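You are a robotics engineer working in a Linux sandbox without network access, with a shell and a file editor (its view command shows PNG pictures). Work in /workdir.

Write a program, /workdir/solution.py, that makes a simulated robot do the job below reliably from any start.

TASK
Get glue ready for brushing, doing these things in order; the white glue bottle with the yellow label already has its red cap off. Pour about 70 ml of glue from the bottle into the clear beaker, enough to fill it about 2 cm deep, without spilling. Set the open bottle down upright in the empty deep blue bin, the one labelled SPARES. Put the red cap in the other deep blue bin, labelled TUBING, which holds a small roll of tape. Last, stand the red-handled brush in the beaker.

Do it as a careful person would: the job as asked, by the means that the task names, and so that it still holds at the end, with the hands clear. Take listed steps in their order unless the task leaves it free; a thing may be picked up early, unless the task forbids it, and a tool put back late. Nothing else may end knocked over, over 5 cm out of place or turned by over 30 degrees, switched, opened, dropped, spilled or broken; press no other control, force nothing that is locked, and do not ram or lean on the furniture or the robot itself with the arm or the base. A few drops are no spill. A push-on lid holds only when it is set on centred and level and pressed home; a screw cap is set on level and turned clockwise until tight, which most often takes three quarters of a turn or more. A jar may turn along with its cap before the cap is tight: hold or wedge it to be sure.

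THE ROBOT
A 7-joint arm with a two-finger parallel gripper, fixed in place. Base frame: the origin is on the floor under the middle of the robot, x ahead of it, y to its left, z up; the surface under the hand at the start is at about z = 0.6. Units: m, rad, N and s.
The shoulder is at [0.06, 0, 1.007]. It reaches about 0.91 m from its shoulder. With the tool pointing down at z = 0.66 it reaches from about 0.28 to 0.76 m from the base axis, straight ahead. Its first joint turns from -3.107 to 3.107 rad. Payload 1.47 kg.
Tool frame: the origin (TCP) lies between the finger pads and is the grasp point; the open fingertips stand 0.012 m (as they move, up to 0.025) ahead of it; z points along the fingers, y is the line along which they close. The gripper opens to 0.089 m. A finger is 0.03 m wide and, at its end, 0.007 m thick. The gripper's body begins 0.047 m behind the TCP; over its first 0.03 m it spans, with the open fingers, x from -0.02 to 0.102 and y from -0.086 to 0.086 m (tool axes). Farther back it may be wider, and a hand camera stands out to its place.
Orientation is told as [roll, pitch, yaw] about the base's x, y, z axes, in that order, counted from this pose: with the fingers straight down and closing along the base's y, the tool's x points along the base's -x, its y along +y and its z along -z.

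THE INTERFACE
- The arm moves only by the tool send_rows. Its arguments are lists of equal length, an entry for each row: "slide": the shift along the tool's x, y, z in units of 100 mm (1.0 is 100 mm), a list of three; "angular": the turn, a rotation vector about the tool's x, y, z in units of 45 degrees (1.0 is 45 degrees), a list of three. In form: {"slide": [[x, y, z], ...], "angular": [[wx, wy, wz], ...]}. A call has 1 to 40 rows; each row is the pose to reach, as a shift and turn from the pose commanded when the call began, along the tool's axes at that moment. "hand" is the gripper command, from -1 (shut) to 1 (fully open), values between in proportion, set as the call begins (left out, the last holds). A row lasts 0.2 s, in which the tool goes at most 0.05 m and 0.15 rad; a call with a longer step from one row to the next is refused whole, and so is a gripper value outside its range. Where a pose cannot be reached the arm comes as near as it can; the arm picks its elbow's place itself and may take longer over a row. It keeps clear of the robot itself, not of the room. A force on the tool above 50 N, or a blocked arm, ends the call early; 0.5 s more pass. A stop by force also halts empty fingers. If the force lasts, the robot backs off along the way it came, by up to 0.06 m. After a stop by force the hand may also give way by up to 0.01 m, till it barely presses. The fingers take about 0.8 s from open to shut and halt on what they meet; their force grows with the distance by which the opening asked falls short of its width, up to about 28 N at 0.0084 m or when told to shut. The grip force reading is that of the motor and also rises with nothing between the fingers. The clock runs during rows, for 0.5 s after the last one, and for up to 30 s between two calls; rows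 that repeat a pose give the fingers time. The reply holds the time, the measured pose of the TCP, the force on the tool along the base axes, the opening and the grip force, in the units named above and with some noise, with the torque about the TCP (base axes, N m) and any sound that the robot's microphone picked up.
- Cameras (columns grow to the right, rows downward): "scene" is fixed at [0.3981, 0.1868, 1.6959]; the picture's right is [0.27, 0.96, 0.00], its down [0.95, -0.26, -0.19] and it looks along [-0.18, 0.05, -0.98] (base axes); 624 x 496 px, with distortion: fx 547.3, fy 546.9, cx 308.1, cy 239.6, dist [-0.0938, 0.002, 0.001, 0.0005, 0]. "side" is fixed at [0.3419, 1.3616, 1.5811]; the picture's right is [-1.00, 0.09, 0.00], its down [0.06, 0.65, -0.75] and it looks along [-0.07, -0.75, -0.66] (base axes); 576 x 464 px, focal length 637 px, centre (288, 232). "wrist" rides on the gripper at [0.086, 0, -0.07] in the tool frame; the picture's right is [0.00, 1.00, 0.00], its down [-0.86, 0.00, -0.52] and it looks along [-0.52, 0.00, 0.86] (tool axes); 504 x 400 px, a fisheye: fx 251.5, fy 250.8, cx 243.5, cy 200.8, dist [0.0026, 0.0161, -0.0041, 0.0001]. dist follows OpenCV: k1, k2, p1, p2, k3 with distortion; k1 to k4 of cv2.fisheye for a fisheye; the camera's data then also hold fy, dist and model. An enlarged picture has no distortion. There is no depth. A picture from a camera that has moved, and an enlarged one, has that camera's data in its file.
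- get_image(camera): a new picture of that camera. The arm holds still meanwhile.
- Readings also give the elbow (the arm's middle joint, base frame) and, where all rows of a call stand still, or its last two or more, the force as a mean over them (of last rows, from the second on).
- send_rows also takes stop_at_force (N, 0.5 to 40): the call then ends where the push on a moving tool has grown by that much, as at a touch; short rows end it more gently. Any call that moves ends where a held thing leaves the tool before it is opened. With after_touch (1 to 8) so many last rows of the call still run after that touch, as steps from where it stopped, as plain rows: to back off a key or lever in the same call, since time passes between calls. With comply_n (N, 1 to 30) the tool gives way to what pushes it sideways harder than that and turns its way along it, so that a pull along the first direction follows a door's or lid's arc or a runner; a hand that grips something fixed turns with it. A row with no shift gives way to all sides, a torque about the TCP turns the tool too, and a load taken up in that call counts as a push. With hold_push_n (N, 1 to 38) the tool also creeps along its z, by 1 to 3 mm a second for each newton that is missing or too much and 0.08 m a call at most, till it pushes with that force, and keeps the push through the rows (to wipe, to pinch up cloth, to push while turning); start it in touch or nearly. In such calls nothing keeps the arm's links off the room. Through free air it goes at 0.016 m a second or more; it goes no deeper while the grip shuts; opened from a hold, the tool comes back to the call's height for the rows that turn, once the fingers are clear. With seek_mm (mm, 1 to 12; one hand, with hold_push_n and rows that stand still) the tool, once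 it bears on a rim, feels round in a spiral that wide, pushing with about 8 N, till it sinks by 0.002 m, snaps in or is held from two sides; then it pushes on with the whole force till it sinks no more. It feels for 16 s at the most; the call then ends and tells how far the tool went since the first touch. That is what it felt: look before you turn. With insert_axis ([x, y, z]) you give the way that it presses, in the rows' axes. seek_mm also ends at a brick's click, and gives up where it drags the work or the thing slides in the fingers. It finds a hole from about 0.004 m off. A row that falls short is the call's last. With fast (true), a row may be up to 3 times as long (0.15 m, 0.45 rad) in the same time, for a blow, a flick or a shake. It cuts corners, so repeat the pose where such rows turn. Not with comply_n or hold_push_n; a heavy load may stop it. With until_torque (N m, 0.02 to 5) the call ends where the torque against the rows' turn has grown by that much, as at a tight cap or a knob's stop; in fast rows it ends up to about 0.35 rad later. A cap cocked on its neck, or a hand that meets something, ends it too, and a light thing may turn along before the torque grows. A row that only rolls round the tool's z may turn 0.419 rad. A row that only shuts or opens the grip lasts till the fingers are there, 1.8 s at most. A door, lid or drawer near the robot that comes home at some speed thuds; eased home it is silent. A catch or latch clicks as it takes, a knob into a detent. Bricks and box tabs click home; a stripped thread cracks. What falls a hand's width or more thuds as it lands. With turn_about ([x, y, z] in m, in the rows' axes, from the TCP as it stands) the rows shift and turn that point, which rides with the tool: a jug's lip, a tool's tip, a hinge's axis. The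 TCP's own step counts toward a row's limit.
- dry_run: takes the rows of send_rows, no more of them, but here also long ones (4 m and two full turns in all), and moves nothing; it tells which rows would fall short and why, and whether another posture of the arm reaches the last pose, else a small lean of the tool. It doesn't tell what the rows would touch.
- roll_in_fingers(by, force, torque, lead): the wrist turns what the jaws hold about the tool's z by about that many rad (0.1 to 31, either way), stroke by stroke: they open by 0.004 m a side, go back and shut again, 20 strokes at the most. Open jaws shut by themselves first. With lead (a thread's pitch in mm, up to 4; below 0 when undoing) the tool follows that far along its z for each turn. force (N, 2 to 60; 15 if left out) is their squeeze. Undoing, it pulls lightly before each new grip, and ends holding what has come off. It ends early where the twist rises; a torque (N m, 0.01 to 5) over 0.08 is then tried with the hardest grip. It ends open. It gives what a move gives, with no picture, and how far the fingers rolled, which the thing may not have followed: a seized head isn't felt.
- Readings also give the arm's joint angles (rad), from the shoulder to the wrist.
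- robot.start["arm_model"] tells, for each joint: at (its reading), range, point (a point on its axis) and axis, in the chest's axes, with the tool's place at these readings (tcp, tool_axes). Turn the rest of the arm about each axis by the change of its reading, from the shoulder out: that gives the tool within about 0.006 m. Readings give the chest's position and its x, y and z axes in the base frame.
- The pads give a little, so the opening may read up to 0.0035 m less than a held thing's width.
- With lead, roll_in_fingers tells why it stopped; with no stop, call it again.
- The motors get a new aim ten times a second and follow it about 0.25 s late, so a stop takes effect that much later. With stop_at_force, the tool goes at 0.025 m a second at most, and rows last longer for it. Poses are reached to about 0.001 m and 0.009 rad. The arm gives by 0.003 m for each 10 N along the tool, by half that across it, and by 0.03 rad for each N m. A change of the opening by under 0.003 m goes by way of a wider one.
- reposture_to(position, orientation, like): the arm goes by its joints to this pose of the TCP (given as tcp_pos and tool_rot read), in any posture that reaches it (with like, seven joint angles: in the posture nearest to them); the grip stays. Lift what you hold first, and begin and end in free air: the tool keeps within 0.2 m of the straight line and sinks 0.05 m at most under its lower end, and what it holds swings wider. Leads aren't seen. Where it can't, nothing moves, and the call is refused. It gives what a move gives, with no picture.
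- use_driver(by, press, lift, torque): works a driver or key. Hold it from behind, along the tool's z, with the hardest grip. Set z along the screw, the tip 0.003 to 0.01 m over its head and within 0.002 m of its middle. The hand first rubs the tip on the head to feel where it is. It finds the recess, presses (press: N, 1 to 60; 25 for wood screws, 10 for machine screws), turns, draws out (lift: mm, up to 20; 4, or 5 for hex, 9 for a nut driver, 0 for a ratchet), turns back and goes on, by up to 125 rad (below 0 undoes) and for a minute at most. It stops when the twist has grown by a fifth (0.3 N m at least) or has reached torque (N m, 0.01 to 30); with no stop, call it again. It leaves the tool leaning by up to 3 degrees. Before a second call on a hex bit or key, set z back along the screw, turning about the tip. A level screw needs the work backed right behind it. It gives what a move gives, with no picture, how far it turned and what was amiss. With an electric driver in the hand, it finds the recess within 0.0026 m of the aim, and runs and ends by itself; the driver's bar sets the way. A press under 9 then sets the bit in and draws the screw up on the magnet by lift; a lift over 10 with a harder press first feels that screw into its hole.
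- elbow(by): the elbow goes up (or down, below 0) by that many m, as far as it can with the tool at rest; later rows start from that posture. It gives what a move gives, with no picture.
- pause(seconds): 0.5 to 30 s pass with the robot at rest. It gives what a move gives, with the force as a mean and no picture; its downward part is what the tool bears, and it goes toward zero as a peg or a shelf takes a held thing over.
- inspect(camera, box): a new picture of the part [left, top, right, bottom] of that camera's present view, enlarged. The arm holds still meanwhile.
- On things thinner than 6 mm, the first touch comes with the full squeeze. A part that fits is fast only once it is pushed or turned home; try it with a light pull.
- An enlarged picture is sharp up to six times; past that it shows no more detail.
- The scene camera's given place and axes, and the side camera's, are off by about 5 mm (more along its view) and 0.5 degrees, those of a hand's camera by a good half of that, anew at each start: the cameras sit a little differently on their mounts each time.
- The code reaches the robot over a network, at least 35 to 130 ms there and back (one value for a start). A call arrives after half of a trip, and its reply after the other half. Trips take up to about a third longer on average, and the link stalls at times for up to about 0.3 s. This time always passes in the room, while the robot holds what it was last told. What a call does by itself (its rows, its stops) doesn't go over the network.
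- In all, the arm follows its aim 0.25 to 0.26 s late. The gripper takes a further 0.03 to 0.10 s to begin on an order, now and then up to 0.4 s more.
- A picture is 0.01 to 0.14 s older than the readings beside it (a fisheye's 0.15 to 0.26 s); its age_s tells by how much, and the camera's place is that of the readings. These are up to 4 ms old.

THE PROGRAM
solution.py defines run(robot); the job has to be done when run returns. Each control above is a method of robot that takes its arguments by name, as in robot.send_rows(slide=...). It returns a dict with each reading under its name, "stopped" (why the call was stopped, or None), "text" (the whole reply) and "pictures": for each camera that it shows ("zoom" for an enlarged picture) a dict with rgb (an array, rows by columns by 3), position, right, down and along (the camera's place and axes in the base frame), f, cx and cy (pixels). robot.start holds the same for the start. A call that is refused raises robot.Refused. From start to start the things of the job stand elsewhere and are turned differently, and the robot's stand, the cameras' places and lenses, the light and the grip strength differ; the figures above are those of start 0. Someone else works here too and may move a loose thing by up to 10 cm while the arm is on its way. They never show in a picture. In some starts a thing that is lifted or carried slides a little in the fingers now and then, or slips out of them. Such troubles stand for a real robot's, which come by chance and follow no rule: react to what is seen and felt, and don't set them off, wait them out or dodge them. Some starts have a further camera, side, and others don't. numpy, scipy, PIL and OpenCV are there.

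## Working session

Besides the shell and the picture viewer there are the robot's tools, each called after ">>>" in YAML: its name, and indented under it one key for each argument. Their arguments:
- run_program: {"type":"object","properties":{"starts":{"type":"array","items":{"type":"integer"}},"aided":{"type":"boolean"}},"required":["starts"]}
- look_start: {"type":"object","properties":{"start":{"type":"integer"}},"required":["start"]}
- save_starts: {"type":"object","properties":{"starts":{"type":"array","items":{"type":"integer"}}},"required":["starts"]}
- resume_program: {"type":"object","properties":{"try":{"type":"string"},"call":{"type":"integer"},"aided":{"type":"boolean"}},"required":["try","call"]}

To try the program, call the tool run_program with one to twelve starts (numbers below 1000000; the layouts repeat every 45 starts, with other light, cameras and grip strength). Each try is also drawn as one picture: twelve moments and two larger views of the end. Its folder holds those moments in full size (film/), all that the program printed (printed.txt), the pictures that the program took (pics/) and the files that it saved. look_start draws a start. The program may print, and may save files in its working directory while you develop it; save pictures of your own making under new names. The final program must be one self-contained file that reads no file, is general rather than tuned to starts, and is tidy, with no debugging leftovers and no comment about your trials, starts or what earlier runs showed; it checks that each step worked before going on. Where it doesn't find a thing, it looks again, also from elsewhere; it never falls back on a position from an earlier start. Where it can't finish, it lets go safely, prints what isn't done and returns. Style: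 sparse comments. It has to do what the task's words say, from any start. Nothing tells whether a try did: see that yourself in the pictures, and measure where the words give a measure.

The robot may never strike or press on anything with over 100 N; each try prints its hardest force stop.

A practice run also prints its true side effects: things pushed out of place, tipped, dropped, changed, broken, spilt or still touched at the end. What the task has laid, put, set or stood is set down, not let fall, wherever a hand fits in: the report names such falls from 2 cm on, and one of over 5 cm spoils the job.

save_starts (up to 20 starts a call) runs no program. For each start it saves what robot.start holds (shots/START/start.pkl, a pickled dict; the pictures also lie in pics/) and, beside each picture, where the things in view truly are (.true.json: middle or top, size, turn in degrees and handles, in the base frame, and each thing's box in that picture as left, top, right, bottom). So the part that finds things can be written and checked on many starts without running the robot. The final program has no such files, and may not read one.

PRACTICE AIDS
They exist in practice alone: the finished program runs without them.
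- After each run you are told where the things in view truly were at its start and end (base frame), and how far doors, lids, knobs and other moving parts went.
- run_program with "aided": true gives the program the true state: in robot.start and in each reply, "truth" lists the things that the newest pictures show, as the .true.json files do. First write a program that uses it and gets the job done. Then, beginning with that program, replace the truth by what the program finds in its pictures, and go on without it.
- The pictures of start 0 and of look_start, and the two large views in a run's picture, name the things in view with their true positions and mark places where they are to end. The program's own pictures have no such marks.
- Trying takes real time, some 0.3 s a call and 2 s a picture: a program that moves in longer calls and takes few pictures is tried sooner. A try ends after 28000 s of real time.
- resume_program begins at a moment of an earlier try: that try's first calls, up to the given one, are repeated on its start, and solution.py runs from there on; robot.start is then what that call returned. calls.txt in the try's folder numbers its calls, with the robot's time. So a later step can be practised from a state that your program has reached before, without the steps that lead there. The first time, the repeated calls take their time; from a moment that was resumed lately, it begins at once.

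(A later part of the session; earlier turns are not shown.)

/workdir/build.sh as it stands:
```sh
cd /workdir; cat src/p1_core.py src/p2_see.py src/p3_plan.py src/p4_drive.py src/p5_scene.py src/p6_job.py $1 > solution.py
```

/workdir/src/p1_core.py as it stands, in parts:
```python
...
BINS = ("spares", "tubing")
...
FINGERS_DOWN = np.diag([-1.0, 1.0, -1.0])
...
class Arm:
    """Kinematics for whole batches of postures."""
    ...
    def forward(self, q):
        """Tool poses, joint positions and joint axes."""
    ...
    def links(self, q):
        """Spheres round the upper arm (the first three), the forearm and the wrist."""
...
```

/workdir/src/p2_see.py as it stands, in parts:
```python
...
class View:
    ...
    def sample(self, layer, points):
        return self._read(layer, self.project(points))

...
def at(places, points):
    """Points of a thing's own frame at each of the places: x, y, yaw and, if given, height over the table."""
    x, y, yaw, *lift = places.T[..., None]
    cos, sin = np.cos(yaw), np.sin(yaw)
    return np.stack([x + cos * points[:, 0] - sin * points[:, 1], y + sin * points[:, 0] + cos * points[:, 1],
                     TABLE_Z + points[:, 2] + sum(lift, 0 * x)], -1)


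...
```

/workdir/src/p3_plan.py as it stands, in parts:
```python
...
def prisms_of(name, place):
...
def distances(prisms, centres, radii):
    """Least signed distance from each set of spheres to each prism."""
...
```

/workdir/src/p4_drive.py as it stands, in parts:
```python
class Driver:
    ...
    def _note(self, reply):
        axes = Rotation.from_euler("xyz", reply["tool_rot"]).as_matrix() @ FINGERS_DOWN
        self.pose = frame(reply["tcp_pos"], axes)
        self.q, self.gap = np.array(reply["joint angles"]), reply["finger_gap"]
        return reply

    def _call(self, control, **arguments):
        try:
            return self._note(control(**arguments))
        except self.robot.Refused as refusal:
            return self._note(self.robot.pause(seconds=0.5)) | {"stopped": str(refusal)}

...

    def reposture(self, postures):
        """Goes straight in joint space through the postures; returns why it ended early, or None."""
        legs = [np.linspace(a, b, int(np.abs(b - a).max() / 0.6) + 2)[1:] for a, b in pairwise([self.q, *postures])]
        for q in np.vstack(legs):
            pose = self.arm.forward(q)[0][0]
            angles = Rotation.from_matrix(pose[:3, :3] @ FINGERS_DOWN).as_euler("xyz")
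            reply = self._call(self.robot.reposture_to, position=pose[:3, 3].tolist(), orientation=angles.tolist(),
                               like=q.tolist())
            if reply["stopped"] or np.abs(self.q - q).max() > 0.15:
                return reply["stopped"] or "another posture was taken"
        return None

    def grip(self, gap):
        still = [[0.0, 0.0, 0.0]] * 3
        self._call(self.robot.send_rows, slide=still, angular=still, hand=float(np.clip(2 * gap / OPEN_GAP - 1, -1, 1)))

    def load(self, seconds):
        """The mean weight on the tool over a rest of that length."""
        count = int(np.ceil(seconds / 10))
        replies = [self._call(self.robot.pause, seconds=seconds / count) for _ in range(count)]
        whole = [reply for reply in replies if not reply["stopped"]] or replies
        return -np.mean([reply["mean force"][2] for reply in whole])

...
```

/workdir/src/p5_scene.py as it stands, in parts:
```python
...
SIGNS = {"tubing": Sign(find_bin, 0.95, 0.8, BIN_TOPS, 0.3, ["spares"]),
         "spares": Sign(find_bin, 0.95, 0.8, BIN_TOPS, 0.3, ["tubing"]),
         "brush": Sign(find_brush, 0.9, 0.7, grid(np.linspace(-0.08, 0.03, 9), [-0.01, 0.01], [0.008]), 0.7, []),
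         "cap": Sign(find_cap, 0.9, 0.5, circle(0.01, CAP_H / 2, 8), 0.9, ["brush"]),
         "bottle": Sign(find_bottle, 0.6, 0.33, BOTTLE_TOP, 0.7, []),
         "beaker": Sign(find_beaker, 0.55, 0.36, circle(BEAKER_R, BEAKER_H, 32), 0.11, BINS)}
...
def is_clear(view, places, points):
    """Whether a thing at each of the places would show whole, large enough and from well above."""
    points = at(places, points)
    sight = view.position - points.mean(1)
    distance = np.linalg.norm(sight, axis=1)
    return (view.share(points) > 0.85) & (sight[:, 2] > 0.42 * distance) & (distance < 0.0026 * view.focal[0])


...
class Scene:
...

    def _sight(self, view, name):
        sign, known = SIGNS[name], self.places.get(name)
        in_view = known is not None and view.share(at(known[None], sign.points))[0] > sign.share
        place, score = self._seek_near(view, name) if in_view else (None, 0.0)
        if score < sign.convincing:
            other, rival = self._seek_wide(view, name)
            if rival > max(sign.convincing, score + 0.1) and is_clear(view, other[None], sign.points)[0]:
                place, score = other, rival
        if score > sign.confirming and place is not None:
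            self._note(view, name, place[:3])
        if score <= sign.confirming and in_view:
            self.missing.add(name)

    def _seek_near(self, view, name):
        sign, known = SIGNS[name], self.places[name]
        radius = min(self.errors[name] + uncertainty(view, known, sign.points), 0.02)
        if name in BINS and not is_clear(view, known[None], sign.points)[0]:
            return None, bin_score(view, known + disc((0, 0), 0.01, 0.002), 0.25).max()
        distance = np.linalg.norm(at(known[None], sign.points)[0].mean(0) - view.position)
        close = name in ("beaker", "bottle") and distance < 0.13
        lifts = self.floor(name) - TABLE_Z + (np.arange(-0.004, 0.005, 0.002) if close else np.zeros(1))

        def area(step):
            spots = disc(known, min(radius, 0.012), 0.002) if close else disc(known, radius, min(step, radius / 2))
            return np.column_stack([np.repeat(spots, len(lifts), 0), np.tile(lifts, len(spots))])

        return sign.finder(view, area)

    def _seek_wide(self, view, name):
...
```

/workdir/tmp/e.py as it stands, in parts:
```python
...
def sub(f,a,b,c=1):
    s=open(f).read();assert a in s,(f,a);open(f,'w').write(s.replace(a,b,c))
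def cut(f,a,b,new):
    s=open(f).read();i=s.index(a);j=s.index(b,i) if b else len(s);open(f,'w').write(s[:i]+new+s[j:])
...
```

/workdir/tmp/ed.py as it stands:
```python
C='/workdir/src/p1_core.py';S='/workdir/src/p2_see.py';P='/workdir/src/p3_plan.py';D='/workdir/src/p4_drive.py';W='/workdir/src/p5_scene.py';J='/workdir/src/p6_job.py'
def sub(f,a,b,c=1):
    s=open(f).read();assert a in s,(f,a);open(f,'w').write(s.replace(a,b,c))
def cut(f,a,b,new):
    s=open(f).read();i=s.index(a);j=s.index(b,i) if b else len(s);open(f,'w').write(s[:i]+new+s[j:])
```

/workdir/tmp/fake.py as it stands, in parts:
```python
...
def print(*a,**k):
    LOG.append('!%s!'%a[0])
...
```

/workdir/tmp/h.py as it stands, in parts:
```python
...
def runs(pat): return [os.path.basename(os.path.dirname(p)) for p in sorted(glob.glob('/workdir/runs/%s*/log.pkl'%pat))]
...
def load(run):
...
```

>>> resume_program:
  try: "019_start25"
  call: 49

```text
start 25: the program ran to its end; ended at 162 s after 10 calls; force stops 0; side effects: glue bottle is still touched; picture: runs/020_start25/film.png
truly, at the start (base frame, m): glue bottle middle [0.268, 0.363, 0.666], turned 170.0 degrees; lab beaker middle [0.432, 0.317, 0.647], turned 75.0 degrees; shelf bin top [0.189, 0.528, 0.604], turned -135.0 degrees; glue bottle cap middle [0.269, 0.156, 0.608], turned -135.0 degrees; shelf bin top [0.069, 0.408, 0.604], turned -135.0 degrees; glue brush middle [0.573, 0.491, 0.606], turned 130.0 degrees; spares bin middle [0.189, 0.528, 0.662], turned -135.0 degrees; tubing bin middle [0.069, 0.408, 0.662], turned -135.0 degrees
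truly, at the end (base frame, m): glue bottle middle [0.452, 0.385, 0.836], turned 82.0 degrees; lab beaker middle [0.432, 0.317, 0.647], turned 75.0 degrees; shelf bin top [0.189, 0.528, 0.604], turned -135.0 degrees; glue bottle cap middle [0.269, 0.156, 0.608], turned -135.0 degrees; shelf bin top [0.069, 0.408, 0.604], turned -135.0 degrees; glue brush middle [0.573, 0.491, 0.606], turned 130.0 degrees; spares bin middle [0.189, 0.528, 0.662], turned -135.0 degrees; spanner middle [0.359, 0.685, 0.608], turned -47.0 degrees; blue parts bin middle [0.347, 0.694, 0.637], turned -124.0 degrees; tubing bin middle [0.069, 0.408, 0.662], turned -135.0 degrees
target
  no [ 0.62  0.23  0.19  2.19 -1.23  0.34  1.74] it found no way there; nothing moved
  ok [ 0.78  0.26 -0.18  2.19 -1.64 -0.12  1.51] [ 0.83  0.26 -0.23  2.19 -1.63 -0.13  1.52] gap 0.0513
  ok [ 0.72  0.25 -0.05  2.19 -1.5   0.04  1.59] [ 0.72  0.25 -0.05  2.19 -1.53  0.04  1.62] gap 0.0513
  ok [ 0.67  0.24  0.07  2.19 -1.37  0.19  1.67] [ 0.66  0.24  0.08  2.19 -1.37  0.19  1.67] gap 0.0513
  ok [ 0.62  0.23  0.19  2.19 -1.23  0.34  1.74] [ 0.61  0.23  0.2   2.19 -1.24  0.34  1.75] gap 0.0507
  no [ 0.83  0.27 -0.3   2.19 -1.77 -0.27  1.44] it found no way there; nothing moved
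target
  ok [ 0.95  0.21 -0.15  2.2  -1.15  0.3   1.69] [ 0.97  0.21 -0.17  2.2  -1.13  0.3   1.68] gap 0.0507
  no [ 0.83  0.27 -0.3   2.19 -1.77 -0.27  1.44] it found no way there; nothing moved
target
  ok [ 1.11  0.3  -0.43  2.14 -1.23  0.14  1.59] [ 1.09  0.3  -0.41  2.14 -1.25  0.15  1.61] gap 0.0507
  ok [ 0.83  0.27 -0.3   2.19 -1.77 -0.27  1.44] [ 0.87  0.27 -0.34  2.19 -1.78 -0.28  1.46] gap 0.0507
```

```bash
cd /workdir; cat tmp/ed.py > tmp/e.py; cat >> tmp/e.py <<'EOF'
sub(D,'{"stopped": str(refusal)}','{"stopped": str(refusal), "refused": True}')
cut(D,"    def reposture(","    def grip(",'''    def reposture(self, postures, stride=0.6):
        """Goes straight in joint space through the postures; returns why it ended early, or None."""
        legs = [np.linspace(a, b, int(np.abs(b - a).max() / stride) + 2)[1:] for a, b in pairwise([self.q, *postures])]
        for q in np.vstack(legs):
            pose = self.arm.forward(q)[0][0]
            angles = Rotation.from_matrix(pose[:3, :3] @ FINGERS_DOWN).as_euler("xyz")
            reply = self._call(self.robot.reposture_to, position=pose[:3, 3].tolist(), orientation=angles.tolist(),
                               like=q.tolist())
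            hitch = self.reposture([q], stride / 4) if "refused" in reply and stride > 0.2 else reply["stopped"]
            if hitch or np.abs(self.q - q).max() > 0.15:
                return hitch or "another posture was taken"
        return None

''')
sub(D,'if not reply["stopped"]] or replies','if "refused" not in reply] or replies')
cut(W,"    def _sight(","    def _seek_near",'''    def _in_view(self, view, name, place):
        """Whether the picture would show enough of the thing at that place, past the robot and the bins' walls."""
        points = at(place[None], SIGNS[name].points)[0]
        shown = np.isfinite(view.sample("grey", points))
        walls = [wall for other in BINS if other in self.places for wall in prisms_of(other, self.places[other])]
        if walls and name not in BINS:
            lengths, sight = np.arange(0.03, 0.2, 0.004), view.position - points
            rays = points[:, None] + lengths[:, None] * (sight / np.linalg.norm(sight, axis=1, keepdims=True))[:, None]
            shown &= distances(walls, rays, 0.04 * lengths).min(1) > 0
        return shown.mean() > SIGNS[name].share

    def _sight(self, view, name):
        sign, known = SIGNS[name], self.places.get(name)
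        in_view = known is not None and self._in_view(view, name, known)
        place, score = self._seek_near(view, name) if in_view else (None, 0.0)
        if score < sign.convincing:
            other, rival = self._seek_wide(view, name)
            if (rival > max(sign.convincing, score + 0.1) and is_clear(view, other[None], sign.points)[0]
                    and (known is None or self._in_view(view, name, other))):
                place, score = other, rival
        if score > sign.confirming and place is not None:
            self._note(view, name, place[:3])
        if score <= sign.confirming and in_view:
            self.missing.add(name)

''')
EOF
python3 tmp/e.py; cat tmp/replay.py
```

```text
exec(open('tmp/h.py').read())
V=len(sys.argv)>3
for run in eval(sys.argv[1])[int(sys.argv[2])::2]:
    S,K,casts,_=load(run);s=Scene(K[0]['driver'],{k['camera']:k['picture'] for k in K[:2]});s.table=S['table'];o=[];T=[];last={}
    for i,k in enumerate(K):
        last.update(k['true'])
        if s.held and k['held']!=s.held:
            s.driver=K[i-1]['driver'];s.let_go(s.driver.pose[2,3]<.76 and k['gap']>.02)
        if k['held'] and not s.held:
            s.driver=K[i-1]['driver']
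            if k['held'] not in s.places: o.append('UNKNOWN '+k['held']);s.places[k['held']]=K[i-1]['places'].get(k['held'],s.driver.pose[:3,3])
            s.take(k['held']);e=np.linalg.norm((s.grasp-k['grasp'])[:3,3])*1000;o.append('[%s %.0f]'%(s.held[:3],e))
        s.driver=k['driver'];t0=time.time();st=s.brush_stands;s.look(k['camera']);T.append(time.time()-t0);m=[]
        for n in SIGNS:
            tp=k['places'].get(n) if n in BINS else last[n]['centre'] if n in last else None
            e=1000*apart(s.places[n],np.array(tp)) if n in s.places and tp is not None else 0
            if n in s.missing: m.append('?'+n[:3])
            if n in s.shifts and (s.shifts[n]>.008 and np.isfinite(s.shifts[n]) or e>12): m.append('%s>%.0f/e%.0f'%(n[:3],min(999,1000*s.shifts[n]),e))
            if n in BINS and n in s.shifts and np.cos(s.places[n][2]-tp[2])<.9: m.append('FLIP'+n[:3])
        if s.brush_stands!=st: m.append('STANDS')
        if i in(3,5): m.append('unsure:'+''.join(n[:2] for n in SIGNS if not s.is_sure(n)))
        if m: o.append('%d%s:%s'%(i,k['camera'][0],','.join(m)))
    print(run[9:],'n%d t%.1f/%.1f'%(len(K),np.mean(T),max(T)),*o,flush=True)
```

```bash
cd /workdir; export OMP_NUM_THREADS=1; (timeout 570 python3 tmp/replay.py "runs('019')+['011_start4','011_start5']" 0 > tmp/o1.txt 2>&1 &) ; timeout 560 python3 tmp/replay.py "runs('019')+['011_start4','011_start5']" 1 > tmp/o2.txt 2>&1; sleep 30; cat tmp/o1.txt tmp/o2.txt; python3 tmp/tl3.py 019_start22 355 380 cap,bottle,spares,tubing 1| cut -c1-200; python3 tmp/tl3.py 019_start22 495 540 cap 1| cut -c1-200; sed -n 100,114p runs/019_start22/calls.txt
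```

```text
20 n46 t0.7/2.7 0s:bru>999/e13,cap>999/e12,bot>999/e13,bea>999/e12 1w:bru>12/e1,cap>11/e2,bot>12/e1,bea>11/e2 3s:unsure:tusp 5s:unsure:tusp 10w:?tub 14w:?tub 18w:?bea [bot 0] 29w:?tub 31w:?spa,?bot [cap 0] 35w:?spa,?bot 37w:?bot [bru 3] 43w:?spa 44w:?spa 45w:?tub,?spa,STANDS
Traceback (most recent call last):
  File "/workdir/tmp/replay.py", line 19, in <module>
    if n in BINS and n in s.shifts and np.cos(s.places[n][2]-tp[2])<.9: m.append('FLIP'+n[:3])
                                                             ~~^^^
TypeError: 'NoneType' object is not subscriptable
22 n82 t0.6/2.9 3s:unsure:tuspcabo 5s:unsure:tusp 6w:?tub [bot 0] 19w:?tub 21w:?tub 30w:?bea [cap 0] 45w:?tub [cap 9] 62w:?bru 68w:?bru 69w:bru>97/e2 [bru 0] 78w:?spa,bru>9/e0 80w:?tub 81w:?tub,STANDS
25 n63 t0.5/3.0 1w:bru>12/e8,cap>11/e4,bot>9/e2,bea>11/e3 3s:bru>12/e8,unsure:tuspbr 4w:bru>12/e9 5s:bru>12/e8,unsure:tuspbr 6w:spa>8/e0 7s:?cap [bot 0] 23w:bot>16/e0 25w:?tub,?spa 26w:?tub,?spa 27w:?tub,?spa 28w:?tub,?spa 31w:cap>8/e2 [bot 1] [cap 0] [bru 1] 54w:?tub,?spa,?bot [bru 0] 57w:?bea 58w:?tub 59w:bru>22/e0 62w:STANDS
Traceback (most recent call last):
  File "/workdir/tmp/replay.py", line 19, in <module>
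    if n in BINS and n in s.shifts and np.cos(s.places[n][2]-tp[2])<.9: m.append('FLIP'+n[:3])
                                                             ~~^^^
TypeError: 'NoneType' object is not subscriptable
   c104 t357 hand [151 709 799] gap 0.0505 F [0.2, -0.4, -0.6] 
25w c111 t367 z798 cap[252 313] e2 | bot[156 715] e0 | spa[162 692] | tub[ 47 568] 
26s c112 t367 z798 cap[252 313] e2 | bot[156 715] e0 | spa[162 692] | tub[ 47 568] 
27w c116 t372 z920 cap[252 313] e2 | bot[156 715] e0 | spa[169 688] >8 | tub[ 49 569] 
28s c117 t372 z920 cap[252 313] e2 | bot[156 715] e0 | spa[169 688] | tub[ 49 569] 
   c118 t376 hand [136 581 920] gap 0.0505 F [-0.5, 0.5, 0.1] 
29w c121 t379 z798 cap[251 315] e0 | bot[156 715] e0 | spa[169 688] | tub[ 49 569] 
58w c200 t496 z692 cap[ 49 532] T[ 41 523] >10 
   c202 t500 hand [ 46 528 802] gap 0.0503 F [-0.2, 0.1, -1.2] 
59w c204 t501 z797 cap[ 49 532] T[ 41 523] 
60w c207 t509 z690 cap[ 49 532] T[ 41 523] MISSING 
61w c210 t514 z632 cap[ 49 532] T[ 41 523] MISSING 
   c211 t516 hand [ 49 531 633] gap 0.0289 F [0.0, 0.5, -0.2] 
62w c212 t516 z633 capH tilt0/0 e[9 7 0] 
63w c214 t518 z802 capH tilt0/0 e[8 8 1] 
64w c216 t520 z803 capH tilt0/0 e[8 8 0] 
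   c219 t533 STOP [ 50 533 633] gap 0.0289 F [-0.4, -0.5, -0.1] 
   c220 t534 hand [ 50 533 633] gap 0.0357 F [0.6, -0.2, -0.2] 
65w c222 t536 z797 cap[ 46 529] e6 >6 
   c223 t539 hand [ 50 530 796] gap 0.0535 F [0.2, 0.1, -0.3] 
100 350.4 s get_image
101 352.1 s send_rows
102 353.9 s send_rows
103 353.9 s get_image
104 356.8 s send_rows
105 359.6 s reposture_to
106 360.8 s reposture_to
107 362.0 s reposture_to
108 364.3 s reposture_to
109 365.8 s reposture_to
110 367.3 s reposture_to
111 367.3 s get_image
112 367.6 s get_image
113 369.7 s reposture_to
114 371.1 s reposture_to
```

```bash
cd /workdir; sed -i "s/if n in BINS and n in s.shifts and/if n in BINS and n in s.shifts and tp is not None and/" tmp/replay.py; export OMP_NUM_THREADS=1; (timeout 570 python3 tmp/replay.py "runs('019')[2:]+['011_start4','011_start5']" 0 > tmp/o1.txt 2>&1 &) ; cat > tmp/t35.py <<'EOF'
exec(open('tmp/h.py').read())
np.set_printoptions(precision=2)
D=[]
for run in runs('019')+runs('011'):
    L=pickle.load(open(f'runs/{run}/log.pkl','rb'));n=0
    for l in L:
        if l['kind']=='call':
            n+=1;r=l['reply']
            if l['name']=='reposture_to':
                d=np.array(r['joint angles'])-l['args']['like'];D.append(np.abs(d).max())
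                if D[-1]>.15: print(run,n,np.array(l['args']['like']),d,r.get('stopped'))
print(len(D),np.percentile(D,[50,90,99]))
EOF
python3 tmp/t35.py; timeout 500 python3 tmp/replay.py "runs('019')[4:]+['011_start4','011_start5']" 1 > tmp/o2.txt 2>&1; sleep 30; cat tmp/o1.txt tmp/o2.txt
```

```text
019_start20 42 [ 1.46  0.04 -0.    2.13 -0.    0.97 -1.66] [-0.19  0.    0.19 -0.   -0.01  0.    0.  ] None
019_start20 48 [ 0.81  0.    0.03  2.39  0.32  0.86 -2.42] [ 0.26 -0.   -0.26  0.    0.   -0.   -0.  ] None
019_start20 49 [ 0.91  0.12 -0.61  2.51  0.8   0.74 -2.28] [-0.16 -0.01  0.16  0.   -0.02 -0.01  0.02] None
019_start22 107 [ 1.03 -0.01 -0.    2.62 -0.    0.53  1.2 ] [-0.15  0.    0.15  0.    0.01  0.    0.  ] None
019_start22 108 [ 1.03 -0.01 -0.    2.62 -0.    0.53  0.68] [-0.16  0.01  0.16 -0.01 -0.    0.    0.01] None
019_start22 109 [ 1.03 -0.01 -0.    2.62 -0.    0.53  0.16] [-0.16  0.    0.16 -0.    0.    0.   -0.01] None
019_start22 110 [ 1.03 -0.01 -0.    2.62 -0.    0.53 -0.37] [-0.16  0.    0.16 -0.    0.    0.   -0.  ] None
019_start25 5 [ 0.97  0.05  0.35  1.95 -0.05  1.23 -2.11] [ 0.26 -0.   -0.27 -0.    0.01  0.   -0.02] None
019_start25 6 [ 1.49  0.08 -0.    2.08  0.    0.98 -2.25] [-0.18  0.01  0.19 -0.01 -0.02  0.01  0.02] None
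019_start25 8 [ 2.09  0.02 -0.65  2.16  0.02  0.96 -2.72] [-0.48 -0.01  0.49  0.   -0.02 -0.    0.02] None
019_start25 71 [ 0.44  0.01  0.61  2.39 -0.73  0.75  1.85] [ 0.25 -0.01 -0.25  0.01 -0.   -0.01  0.  ] None
019_start25 155 [ 0.54  0.28  0.14  2.31 -2.14 -0.18  1.23] [-0.07 -0.01  0.06  0.04  0.15  0.02 -0.18] None
019_start32 67 [ 0.83 -0.01 -0.28  2.33  0.47  1.08 -2.31] [-0.41  0.    0.41 -0.    0.   -0.   -0.  ] None
019_start32 141 [ 0.62  0.36  0.71  2.21  1.73 -0.21 -1.82] [ 0.05 -0.   -0.06 -0.04  0.15  0.01 -0.16] None
019_start33 31 [ 0.81 -0.06  0.01  2.24  0.17  0.9  -1.21] [-0.16 -0.    0.16 -0.    0.01  0.   -0.01] None
019_start33 56 [ 0.78 -0.    0.05  2.65  0.83  0.61 -2.16] [-0.17 -0.    0.17  0.    0.01 -0.   -0.  ] None
019_start33 57 [ 0.12 -0.    0.71  2.65  0.83  0.61 -2.16] [ 0.48 -0.   -0.48  0.   -0.01 -0.    0.01] None
019_start33 58 [ 1.02 -0.   -0.19  2.65  0.83  0.6  -2.15] [-0.41 -0.    0.41 -0.    0.    0.    0.  ] None
019_start33 126 [ 0.42  0.29  0.15  2.29 -2.14 -0.18  1.29] [-0.   -0.01 -0.01  0.03  0.14  0.   -0.15] None
011_start12 17 [-0.09  0.01  0.    2.17 -0.    0.96  2.24] [ 0.17 -0.   -0.17  0.    0.   -0.    0.01] None
011_start12 18 [ 0.56  0.01 -0.65  2.17  0.01  0.96  2.24] [-0.48 -0.    0.48 -0.   -0.01 -0.    0.01] None
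011_start12 19 [-0.33  0.01  0.24  2.17 -0.    0.96  2.24] [ 0.41 -0.   -0.41 -0.    0.   -0.   -0.  ] None
011_start12 111 [-0.09  0.01  0.    2.17 -0.    0.96  2.24] [ 0.32  0.   -0.31 -0.    0.   -0.   -0.  ] None
011_start12 112 [ 0.56  0.01 -0.65  2.17  0.01  0.96  2.24] [-0.34 -0.    0.34 -0.   -0.   -0.   -0.  ] None
011_start12 113 [-0.26  0.01  0.17  2.17 -0.    0.96  2.24] [ 0.48  0.   -0.48 -0.    0.   -0.   -0.  ] None
011_start12 125 [ 0.16 -0.02  0.    2.19 -0.    0.97 -0.41] [-0.16  0.    0.16 -0.    0.    0.    0.  ] None
011_start12 130 [-0.25  0.    0.38  2.15  0.06  0.98 -0.44] [-0.17  0.    0.17  0.   -0.    0.    0.  ] None
011_start12 138 [ 0.19  0.04  0.28  2.13  0.02  0.95 -0.66] [-0.19  0.    0.19 -0.   -0.01  0.    0.01] None
011_start4 5 [ 0.77  0.07  0.27  2.09 -0.12  1.02 -2.34] [ 0.15 -0.   -0.16 -0.    0.02 -0.   -0.01] None
011_start8 26 [ 0.69 -0.04  0.01  2.22  0.18  0.92 -1.34] [-0.16 -0.    0.15 -0.    0.01  0.   -0.01] None
011_start8 41 [ 1.48  0.03 -0.    2.15  0.    0.97 -1.65] [-0.18 -0.    0.18  0.   -0.01 -0.    0.  ] None
011_start8 47 [ 0.85  0.04  0.03  2.33  0.32  0.86 -2.38] [ 0.24 -0.   -0.24  0.    0.01  0.   -0.  ] None
011_start8 63 [ 0.8   0.05 -0.27  2.34  0.56  0.88 -1.08] [ 0.18  0.   -0.18  0.    0.01  0.   -0.01] None
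011_start8 64 [ 0.91  0.08 -0.23  2.27  0.16  0.93 -0.96] [ 0.15  0.01 -0.15 -0.01  0.02  0.01 -0.01] the held thing left the tool; the commanded pose is now the measured one
011_start8 105 [ 1.48  0.03 -0.    2.15  0.    0.97 -1.65] [-0.16  0.    0.16 -0.   -0.01 -0.    0.  ] None
1364 [0.02 0.06 0.19]
23 n48 t0.7/3.2 1w:bot>9/e2 3s:bot>9/e8,unsure:spbrcabobe 4w:cap>9/e3,bot>10/e4,bea>9/e4 5s:bea>9/e9,unsure:spbrcabe 8w:bru>10/e6,bea>8/e1 [bot 1] [cap 0] [bru 0] 45w:?tub,?spa 46w:?spa 47w:?spa,STANDS
27 n46 t0.5/3.8 1w:bru>9/e5,cap>9/e2 3s:unsure:brcabobe 4w:bot>10/e4,bea>10/e6 5s:unsure:br [bot 0] [cap 0] 30w:bru>96/e2 [bru 0] [bru 0] 43w:?spa 44w:?spa 45w:?spa,STANDS
29 n62 t0.6/2.4 0s:bot>999/e12,bea>999/e13 1w:bru>12/e2,bot>14/e1,bea>12/e1 3s:unsure:tuspca 4w:cap>12/e2 5s:unsure:tusp 14w:?tub 20w:?tub [bot 0] 24w:?tub,?bea [cap 0] 38w:?bea 40w:?tub,?spa 41w:?tub 42w:?bru 43w:?tub,?spa,?bru 44s:bru>73/e12 45w:bru>16/e4 47w:?tub,?spa 48w:?tub [bru 0] 50w:?tub 51w:?tub,?spa,bru>58/e0,?bot 54w:?tub,?spa,?bot [bru 0] 61w:STANDS
32 n58 t0.5/3.0 1w:bru>9/e3,cap>12/e1,bea>10/e2 3s:unsure:tusp 5s:unsure:tusp [bot 0] 32w:?tub 33w:?spa [cap 0] 37w:?spa [bru 3] 44w:?tub 45w:?tub 46w:?tub 50w:?tub,?spa 52w:?bea [bru 0] 53w:?tub,?bea 54w:?tub,?spa 57w:STANDS
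6 n69 t0.5/3.1 3s:unsure: 5s:unsure: [bot 1] [bot 0] [bot 0] [bot 0] 35w:bea>10/e2 38w:?spa 43w:bot>8/e0 45w:bot>9/e0 [cap 0] 52w:?bot [bru 1] 59w:?tub 60w:?tub 61w:?tub [bru 0] 65w:?tub 66w:?spa 67w:?spa 68w:?spa,STANDS
28 n43 t0.6/3.5 0s:bru>999/e15,bea>999/e13 1w:bru>16/e9,cap>14/e4,bea>13/e5 3s:bru>16/e15,cap>14/e11,bea>13/e13,unsure:brcabobe 4w:cap>16/e5,bot>13/e4,bea>14/e2 5s:bru>0/e15,cap>16/e11,bea>14/e13,unsure:brcabe 6w:bea>9/e4 7s:bru>0/e15,bea>9/e13 8w:bru>18/e6,bea>15/e1 [bot 0] 17w:?spa [cap 0] [bru 0] [bru 0] 42w:STANDS
31 n43 t0.5/4.3 1w:cap>9/e2 3s:unsure:tuspbrbo 4w:bot>13/e3 5s:?bot,unsure:tuspbr 8w:bru>8/e5 [bot 0] 21w:?spa [cap 0] 25w:?spa 28w:?spa [bru 1] 32w:?spa,?bea [bru 1] 38w:?bea 42w:STANDS
33 n46 t0.8/3.2 3s:unsure:tuspbr 5s:unsure:tuspbr 8w:bru>10/e5 16w:?bea 17s:?cap 19s:?bea [bot 0] 26w:?tub,?spa 27w:?tub,?spa,?bru [cap 0] [bru 0] 43w:?spa 44w:?spa 45w:?spa,STANDS
8 n46 t0.5/2.3 3s:unsure:tusp 5s:unsure:tusp 10w:?tub 14w:?tub [bot 0] [cap 1] 38w:?bot 39w:?spa [bru 0] 42w:?bot 45w:STANDS
5 n69 t0.6/2.8 3s:unsure:brbe 4w:?cap 5s:unsure:br [bot 1] 14w:?spa [bot 1] 27w:?tub 28w:?spa 29w:?spa 30w:?spa 31w:?spa [cap 0] 45w:?bru 46s:bru>90/e5 47w:?spa,bru>9/e6 49w:?spa 51w:bru>8/e4 56w:bru>17/e2 58w:?spa [bru 2] 65w:?tub,?spa,bru>9/e0 66w:?spa 67w:?tub,?spa 68w:?spa,STANDS
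```

```bash
cd /workdir; cat tmp/ed.py > tmp/e.py; cat >> tmp/e.py <<'EOF'
sub(D,'''            if hitch or np.abs(self.q - q).max() > 0.15:
''','''            taken, planned = self.arm.links([self.q, q])[0]
            if hitch or np.abs(self.q - q).max() > 0.6 or np.abs(taken - planned).max() > 0.025:
''')
EOF
python3 tmp/e.py; export OMP_NUM_THREADS=1; python3 tmp/fake.py '[44]' ; cat > tmp/t36.py <<'EOF'
exec(open('tmp/h.py').read())
D=[]
for run in runs('019')+runs('011'):
    L=pickle.load(open(f'runs/{run}/log.pkl','rb'));arm=Arm([l for l in L if l['kind']=='start'][0]['start'])
    for l in L:
        if l['kind']=='call' and l['name']=='reposture_to':
            a,b=arm.links([l['reply']['joint angles'],l['args']['like']])[0];D.append(np.abs(a-b).max()*1000)
print(np.sort(D)[-20:])
EOF
python3 tmp/t36.py; bash build.sh exp/spy.py
```

```text
44 None(141,106,0.70) bott(69,153,0.51) bottle L25 T3 [135 -35   0   0] beak(8,57,0.31) !Poured 77 ml by weight.! T2 spar(15,83,0.41) cap(55,111,0.15) cap L0 tubi(8,66,0.49) brus(17,129,0.39) brush L0 tabl(67,120,0.81) brus(49,131,0.77) brush L24 [2] beak(107,119,0.79) !All four steps are done.! n110 t27
[ 6.6  6.9  7.1  7.2  7.3  7.4  7.5  8.   8.1  8.1  8.3  9.   9.3  9.6  9.9 10.  10.1 10.6 10.9 14. ]
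```

>>> run_program:
  starts: [34,36,37,38,39,40,41,43,44,52,58,71]
  aided: true

```text
start 34: the program ran to its end; ended at 589 s after 194 calls; force stops 0; side effects: none; picture: runs/021_start34/film.png
truly, at the start (base frame, m): glue bottle middle [0.234, 0.462, 0.666], turned -161.0 degrees; lab beaker middle [0.442, 0.393, 0.647], turned -95.0 degrees; shelf bin top [0.162, 0.626, 0.604], turned -135.0 degrees; glue bottle cap middle [0.242, 0.253, 0.608], turned -135.0 degrees; shelf bin top [0.042, 0.506, 0.604], turned -135.0 degrees; glue brush middle [0.46, 0.549, 0.606], turned 108.0 degrees
truly, at the end (base frame, m): glue bottle middle [0.151, 0.651, 0.67], turned 103.0 degrees; lab beaker middle [0.442, 0.393, 0.647], turned -95.0 degrees; shelf bin top [0.162, 0.626, 0.604], turned -135.0 degrees; glue bottle cap middle [0.029, 0.461, 0.612], turned -51.0 degrees; shelf bin top [0.042, 0.506, 0.604], turned -135.0 degrees; glue brush middle [0.452, 0.377, 0.678], turned 122.0 degrees; spares bin middle [0.162, 0.626, 0.662], turned -135.0 degrees
REFUSED reposture_to it found no way there; nothing moved
Poured 82 ml by weight.
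All four steps are done.

start 36: the program ran to its end; ended at 451 s after 182 calls; force stops 0; side effects: none; picture: runs/021_start36/film.png
truly, at the start (base frame, m): glue bottle middle [0.353, 0.124, 0.666], turned 111.0 degrees; lab beaker middle [0.33, 0.324, 0.647], turned 178.0 degrees; shelf bin top [0.254, 0.59, 0.604], turned 57.0 degrees; glue bottle cap middle [0.309, 0.186, 0.608], turned -135.0 degrees; shelf bin top [0.109, 0.438, 0.604], turned -135.0 degrees; glue brush middle [0.522, 0.395, 0.606], turned -67.0 degrees
truly, at the end (base frame, m): glue bottle middle [0.268, 0.582, 0.67], turned 12.0 degrees; lab beaker middle [0.33, 0.324, 0.647], turned 178.0 degrees; shelf bin top [0.254, 0.59, 0.604], turned 57.0 degrees; glue bottle cap middle [0.106, 0.403, 0.612], turned -41.0 degrees; shelf bin top [0.109, 0.438, 0.604], turned -135.0 degrees; glue brush middle [0.312, 0.329, 0.678], turned -15.0 degrees; tubing bin middle [0.109, 0.438, 0.662], turned -135.0 degrees; spares bin middle [0.254, 0.59, 0.662], turned 57.0 degrees; insulating tape middle [0.066, 0.481, 0.613], turned -135.0 degrees
   send_rows 66.3 stopped in row 9: the held thing left the tool; the commanded pose is now the measured one [0.2, -0.2, 0.7] None
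Trying again: the bottle slipped out of the fingers.
Poured 68 ml by weight.
All four steps are done.

start 37: the program ran to its end; ended at 571 s after 223 calls; force stops 0; side effects: none; picture: runs/021_start37/film.png
truly, at the start (base frame, m): glue bottle middle [0.507, 0.352, 0.666], turned -43.0 degrees; lab beaker middle [0.395, 0.376, 0.647], turned 28.0 degrees; shelf bin top [0.202, 0.624, 0.604], turned 42.0 degrees; glue bottle cap middle [0.327, 0.168, 0.608], turned -135.0 degrees; shelf bin top [0.126, 0.421, 0.604], turned -135.0 degrees; glue brush middle [0.583, 0.507, 0.606], turned 37.0 degrees; tubing bin middle [0.126, 0.421, 0.662], turned -135.0 degrees
truly, at the end (base frame, m): glue bottle middle [0.217, 0.608, 0.67], turned 18.0 degrees; lab beaker middle [0.395, 0.376, 0.647], turned 28.0 degrees; shelf bin top [0.202, 0.624, 0.604], turned 42.0 degrees; glue bottle cap middle [0.122, 0.382, 0.612], turned -31.0 degrees; shelf bin top [0.126, 0.421, 0.604], turned -135.0 degrees; glue brush middle [0.41, 0.365, 0.678], turned 132.0 degrees; tubing bin middle [0.126, 0.421, 0.662], turned -135.0 degrees; spares bin middle [0.202, 0.624, 0.662], turned 42.0 degrees; blue parts bin middle [0.405, 0.706, 0.637], turned -124.0 degrees; spanner middle [0.417, 0.697, 0.608], turned -47.0 degrees; insulating tape middle [0.084, 0.463, 0.613], turned -135.0 degrees
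Poured 75 ml by weight.
Trying again: the arm stopped: stopped in row 17: the force on the tool changed by as much as was asked; the commanded pose now lies on the row's line, as far along as the tool got.
All four steps are done.

start 38: the program ran to its end; ended at 430 s after 179 calls; force stops 0; side effects: none; picture: runs/021_start38/film.png
truly, at the start (base frame, m): glue bottle middle [0.386, 0.242, 0.666], turned 148.0 degrees; lab beaker middle [0.315, 0.431, 0.647], turned -135.0 degrees; shelf bin top [0.217, 0.612, 0.604], turned 66.0 degrees; glue bottle cap middle [0.256, 0.239, 0.608], turned -135.0 degrees; shelf bin top [0.056, 0.491, 0.604], turned -135.0 degrees; glue brush middle [0.547, 0.489, 0.606], turned 138.0 degrees
truly, at the end (base frame, m): glue bottle middle [0.239, 0.603, 0.67], turned -89.0 degrees; lab beaker middle [0.315, 0.432, 0.647], turned -135.0 degrees; shelf bin top [0.217, 0.612, 0.604], turned 66.0 degrees; glue bottle cap middle [0.045, 0.448, 0.612], turned -31.0 degrees; shelf bin top [0.056, 0.491, 0.604], turned -135.0 degrees; glue brush middle [0.307, 0.446, 0.678], turned -66.0 degrees; spares bin middle [0.217, 0.612, 0.662], turned 66.0 degrees; tubing bin middle [0.056, 0.491, 0.662], turned -135.0 degrees; insulating tape middle [0.013, 0.534, 0.613], turned -135.0 degrees; blue parts bin middle [0.334, 0.778, 0.637], turned -124.0 degrees; spanner middle [0.346, 0.769, 0.608], turned -47.0 degrees
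Poured 71 ml by weight.
   send_rows 359.3 stopped in row 8: the held thing left the tool; the commanded pose is now the measured one [-0.4, 0.1, 2.1] None
Trying again: the brush slipped out of the fingers.
All four steps are done.

start 39: the program ran to its end; ended at 813 s after 251 calls; force stops 0; side effects: none; picture: runs/021_start39/film.png
truly, at the start (base frame, m): glue bottle middle [0.312, 0.442, 0.666], turned -45.0 degrees; lab beaker middle [0.528, 0.442, 0.647], turned -112.0 degrees; shelf bin top [0.195, 0.706, 0.604], turned -125.0 degrees; glue bottle cap middle [0.255, 0.31, 0.608], turned -135.0 degrees; shelf bin top [0.055, 0.563, 0.604], turned -135.0 degrees; glue brush middle [0.469, 0.615, 0.606], turned -64.0 degrees; tubing bin middle [0.055, 0.563, 0.662], turned -135.0 degrees; insulating tape middle [0.013, 0.605, 0.613], turned -135.0 degrees; maroon dust sheet middle [-0.145, 0.635, 0.67]; spares bin middle [0.195, 0.706, 0.662], turned -125.0 degrees
truly, at the end (base frame, m): glue bottle middle [0.179, 0.719, 0.67], turned 58.0 degrees; lab beaker middle [0.529, 0.442, 0.647], turned -112.0 degrees; shelf bin top [0.195, 0.706, 0.604], turned -125.0 degrees; glue bottle cap middle [0.053, 0.529, 0.612], turned 90.0 degrees; shelf bin top [0.055, 0.563, 0.604], turned -135.0 degrees; glue brush middle [0.545, 0.441, 0.678], turned -179.0 degrees
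Poured 72 ml by weight.
All four steps are done.

start 40: the program ran to its end; ended at 751 s after 254 calls; force stops 0; side effects: none; picture: runs/021_start40/film.png
truly, at the start (base frame, m): glue bottle middle [0.362, 0.269, 0.666], turned -42.0 degrees; lab beaker middle [0.508, 0.448, 0.647], turned 35.0 degrees; shelf bin top [0.259, 0.472, 0.604], turned -135.0 degrees; glue bottle cap middle [0.339, 0.099, 0.608], turned -135.0 degrees; shelf bin top [0.139, 0.351, 0.604], turned -135.0 degrees; glue brush middle [0.619, 0.361, 0.606], turned -57.0 degrees
truly, at the end (base frame, m): glue bottle middle [0.246, 0.483, 0.67], turned 43.0 degrees; lab beaker middle [0.508, 0.448, 0.647], turned 35.0 degrees; shelf bin top [0.259, 0.472, 0.604], turned -135.0 degrees; glue bottle cap middle [0.128, 0.304, 0.612], turned 151.0 degrees; shelf bin top [0.139, 0.351, 0.604], turned -135.0 degrees; glue brush middle [0.502, 0.464, 0.678], turned -62.0 degrees; blue parts bin middle [0.418, 0.637, 0.637], turned -124.0 degrees; spanner middle [0.43, 0.628, 0.608], turned -47.0 degrees; spares bin middle [0.259, 0.472, 0.662], turned -135.0 degrees; tubing bin middle [0.139, 0.351, 0.662], turned -135.0 degrees
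Poured 77 ml by weight.
All four steps are done.

start 41: the program ran to its end; ended at 506 s after 187 calls; force stops 0; side effects: none; picture: runs/021_start41/film.png
truly, at the start (base frame, m): glue bottle middle [0.383, 0.153, 0.666], turned 40.0 degrees; lab beaker middle [0.466, 0.294, 0.647], turned 67.0 degrees; shelf bin top [0.245, 0.509, 0.604], turned 50.0 degrees; glue bottle cap middle [0.306, 0.136, 0.608], turned -135.0 degrees; shelf bin top [0.106, 0.389, 0.604], turned -135.0 degrees; glue brush middle [0.585, 0.429, 0.606], turned 88.0 degrees; tubing bin middle [0.106, 0.389, 0.662], turned -135.0 degrees; spares bin middle [0.245, 0.509, 0.662], turned 50.0 degrees
truly, at the end (base frame, m): glue bottle middle [0.259, 0.495, 0.67], turned 139.0 degrees; lab beaker middle [0.466, 0.294, 0.647], turned 67.0 degrees; shelf bin top [0.245, 0.509, 0.604], turned 51.0 degrees; glue bottle cap middle [0.097, 0.343, 0.612], turned 150.0 degrees; shelf bin top [0.106, 0.389, 0.604], turned -135.0 degrees; glue brush middle [0.474, 0.28, 0.678], turned 117.0 degrees; spares bin middle [0.245, 0.509, 0.662], turned 51.0 degrees; tubing bin middle [0.106, 0.389, 0.662], turned -135.0 degrees
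Poured 66 ml by weight.
All four steps are done.

start 43: the program ran to its end; ended at 440 s after 198 calls; force stops 0; side effects: none; picture: runs/021_start43/film.png
truly, at the start (base frame, m): glue bottle middle [0.286, -0.45, 0.666], turned 103.0 degrees; lab beaker middle [0.446, -0.3, 0.647], turned -122.0 degrees; shelf bin top [0.584, -0.133, 0.604], turned 135.0 degrees; glue bottle cap middle [0.211, -0.213, 0.608], turned 135.0 degrees; shelf bin top [0.464, -0.013, 0.604], turned 135.0 degrees; glue brush middle [0.478, -0.496, 0.606], turned -9.0 degrees; spares bin middle [0.584, -0.133, 0.662], turned 135.0 degrees
truly, at the end (base frame, m): glue bottle middle [0.59, -0.167, 0.67], turned -166.0 degrees; lab beaker middle [0.446, -0.3, 0.647], turned -122.0 degrees; glue bottle cap middle [0.418, 0.0, 0.612], turned -161.0 degrees; shelf bin top [0.464, -0.013, 0.604], turned 135.0 degrees; glue brush middle [0.462, -0.299, 0.678], turned -172.0 degrees; spares bin middle [0.584, -0.133, 0.662], turned 135.0 degrees; tubing bin middle [0.464, -0.013, 0.662], turned 135.0 degrees; blue parts bin middle [0.75, -0.291, 0.637], turned 146.0 degrees; spanner middle [0.74, -0.304, 0.608], turned -137.0 degrees; insulating tape middle [0.506, 0.03, 0.613], turned 135.0 degrees
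Poured 67 ml by weight.
All four steps are done.

start 44: the program ran to its end; ended at 585 s after 242 calls; force stops 0; side effects: none; picture: runs/021_start44/film.png
truly, at the start (base frame, m): glue bottle middle [0.319, 0.294, 0.666], turned -111.0 degrees; lab beaker middle [0.586, 0.417, 0.647], turned 52.0 degrees; shelf bin top [0.195, 0.593, 0.604], turned -135.0 degrees; glue bottle cap middle [0.275, 0.22, 0.608], turned -135.0 degrees; shelf bin top [0.075, 0.472, 0.604], turned -135.0 degrees; glue brush middle [0.48, 0.473, 0.606], turned -124.0 degrees; tubing bin middle [0.075, 0.472, 0.662], turned -135.0 degrees; spares bin middle [0.195, 0.593, 0.662], turned -135.0 degrees
truly, at the end (base frame, m): glue bottle middle [0.195, 0.592, 0.67], turned -29.0 degrees; lab beaker middle [0.586, 0.418, 0.647], turned 51.0 degrees; shelf bin top [0.195, 0.593, 0.604], turned -135.0 degrees; glue bottle cap middle [0.072, 0.433, 0.612], turned 47.0 degrees; shelf bin top [0.075, 0.472, 0.604], turned -135.0 degrees; glue brush middle [0.582, 0.44, 0.682], turned -80.0 degrees
Poured 67 ml by weight.
   send_rows 478.9 stopped in row 15: the held thing left the tool; the commanded pose is now the measured one [0.1, 0.4, -0.4] None
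Trying again: the brush slipped out of the fingers.
   send_rows 505.4 stopped in row 7: the held thing left the tool; the commanded pose is now the measured one [0.6, 0.3, 2.5] None
Trying again: the brush slipped out of the fingers.
Trying again: something has moved at the brush.
All four steps are done.

start 52: the program ran to its end; ended at 602 s after 244 calls; force stops 0; side effects: none; picture: runs/021_start52/film.png
truly, at the start (base frame, m): glue bottle middle [0.333, -0.114, 0.666], turned -166.0 degrees; lab beaker middle [0.518, 0.063, 0.647], turned 58.0 degrees; shelf bin top [0.529, 0.309, 0.604], turned -170.0 degrees; glue bottle cap middle [0.3, -0.029, 0.608], turned 180.0 degrees; shelf bin top [0.337, 0.291, 0.604], turned 180.0 degrees; glue brush middle [0.689, -0.035, 0.606], turned 10.0 degrees
truly, at the end (base frame, m): glue bottle middle [0.524, 0.33, 0.67], turned -68.0 degrees; lab beaker middle [0.518, 0.063, 0.647], turned 59.0 degrees; shelf bin top [0.529, 0.309, 0.604], turned -170.0 degrees; glue bottle cap middle [0.297, 0.266, 0.612], turned 101.0 degrees; shelf bin top [0.337, 0.291, 0.604], turned 180.0 degrees; glue brush middle [0.527, 0.08, 0.678], turned -118.0 degrees; spares bin middle [0.529, 0.309, 0.662], turned -170.0 degrees; tubing bin middle [0.337, 0.291, 0.662], turned 180.0 degrees; blue parts bin middle [0.736, 0.296, 0.637], turned -169.0 degrees; spanner middle [0.738, 0.281, 0.608], turned -92.0 degrees; insulating tape middle [0.337, 0.351, 0.613], turned 180.0 degrees
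Poured 69 ml by weight.
Trying again: the arm stopped: stopped in row 17: the force on the tool changed by as much as was asked; the commanded pose now lies on the row's line, as far along as the tool got.
   send_rows 539.3 stopped in row 8: the held thing left the tool; the commanded pose is now the measured one [1.0, -0.9, 2.9] None
Trying again: the brush slipped out of the fingers.
Trying again: something has moved at the beaker.
All four steps are done.

start 58: the program ran to its end; ended at 431 s after 172 calls; force stops 0; side effects: none; picture: runs/021_start58/film.png
truly, at the start (base frame, m): glue bottle middle [0.3, 0.282, 0.666], turned -62.0 degrees; lab beaker middle [0.47, 0.404, 0.647], turned -166.0 degrees; shelf bin top [0.307, 0.64, 0.604], turned 46.0 degrees; glue bottle cap middle [0.389, 0.177, 0.608], turned -135.0 degrees; shelf bin top [0.189, 0.429, 0.604], turned -135.0 degrees; glue brush middle [0.652, 0.57, 0.606], turned -157.0 degrees
truly, at the end (base frame, m): glue bottle middle [0.322, 0.627, 0.67], turned -157.0 degrees; lab beaker middle [0.47, 0.404, 0.647], turned -166.0 degrees; shelf bin top [0.307, 0.64, 0.604], turned 46.0 degrees; glue bottle cap middle [0.224, 0.435, 0.612], turned -161.0 degrees; shelf bin top [0.189, 0.429, 0.604], turned -135.0 degrees; glue brush middle [0.459, 0.418, 0.678], turned -53.0 degrees; tubing bin middle [0.189, 0.429, 0.662], turned -135.0 degrees; spares bin middle [0.307, 0.64, 0.662], turned 46.0 degrees; blue parts bin middle [0.467, 0.715, 0.637], turned -124.0 degrees; spanner middle [0.48, 0.706, 0.608], turned -47.0 degrees; insulating tape middle [0.146, 0.472, 0.613], turned -135.0 degrees
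Poured 66 ml by weight.
All four steps are done.

start 71: the program ran to its end; ended at 570 s after 227 calls; force stops 0; side effects: none; picture: runs/021_start71/film.png
truly, at the start (base frame, m): glue bottle middle [0.352, 0.45, 0.666], turned 15.0 degrees; lab beaker middle [0.633, 0.434, 0.647], turned 40.0 degrees; shelf bin top [0.179, 0.615, 0.604], turned -134.0 degrees; glue bottle cap middle [0.337, 0.168, 0.608], turned -135.0 degrees; shelf bin top [0.136, 0.419, 0.604], turned -135.0 degrees; glue brush middle [0.589, 0.537, 0.606], turned -133.0 degrees
truly, at the end (base frame, m): glue bottle middle [0.174, 0.608, 0.67], turned 37.0 degrees; lab beaker middle [0.633, 0.434, 0.647], turned 40.0 degrees; glue bottle cap middle [0.127, 0.375, 0.612], turned 71.0 degrees; shelf bin top [0.136, 0.419, 0.604], turned -135.0 degrees; glue brush middle [0.635, 0.452, 0.678], turned -93.0 degrees; spanner middle [0.428, 0.697, 0.608], turned -47.0 degrees; blue parts bin middle [0.416, 0.706, 0.637], turned -124.0 degrees
Poured 65 ml by weight.
All four steps are done.
```

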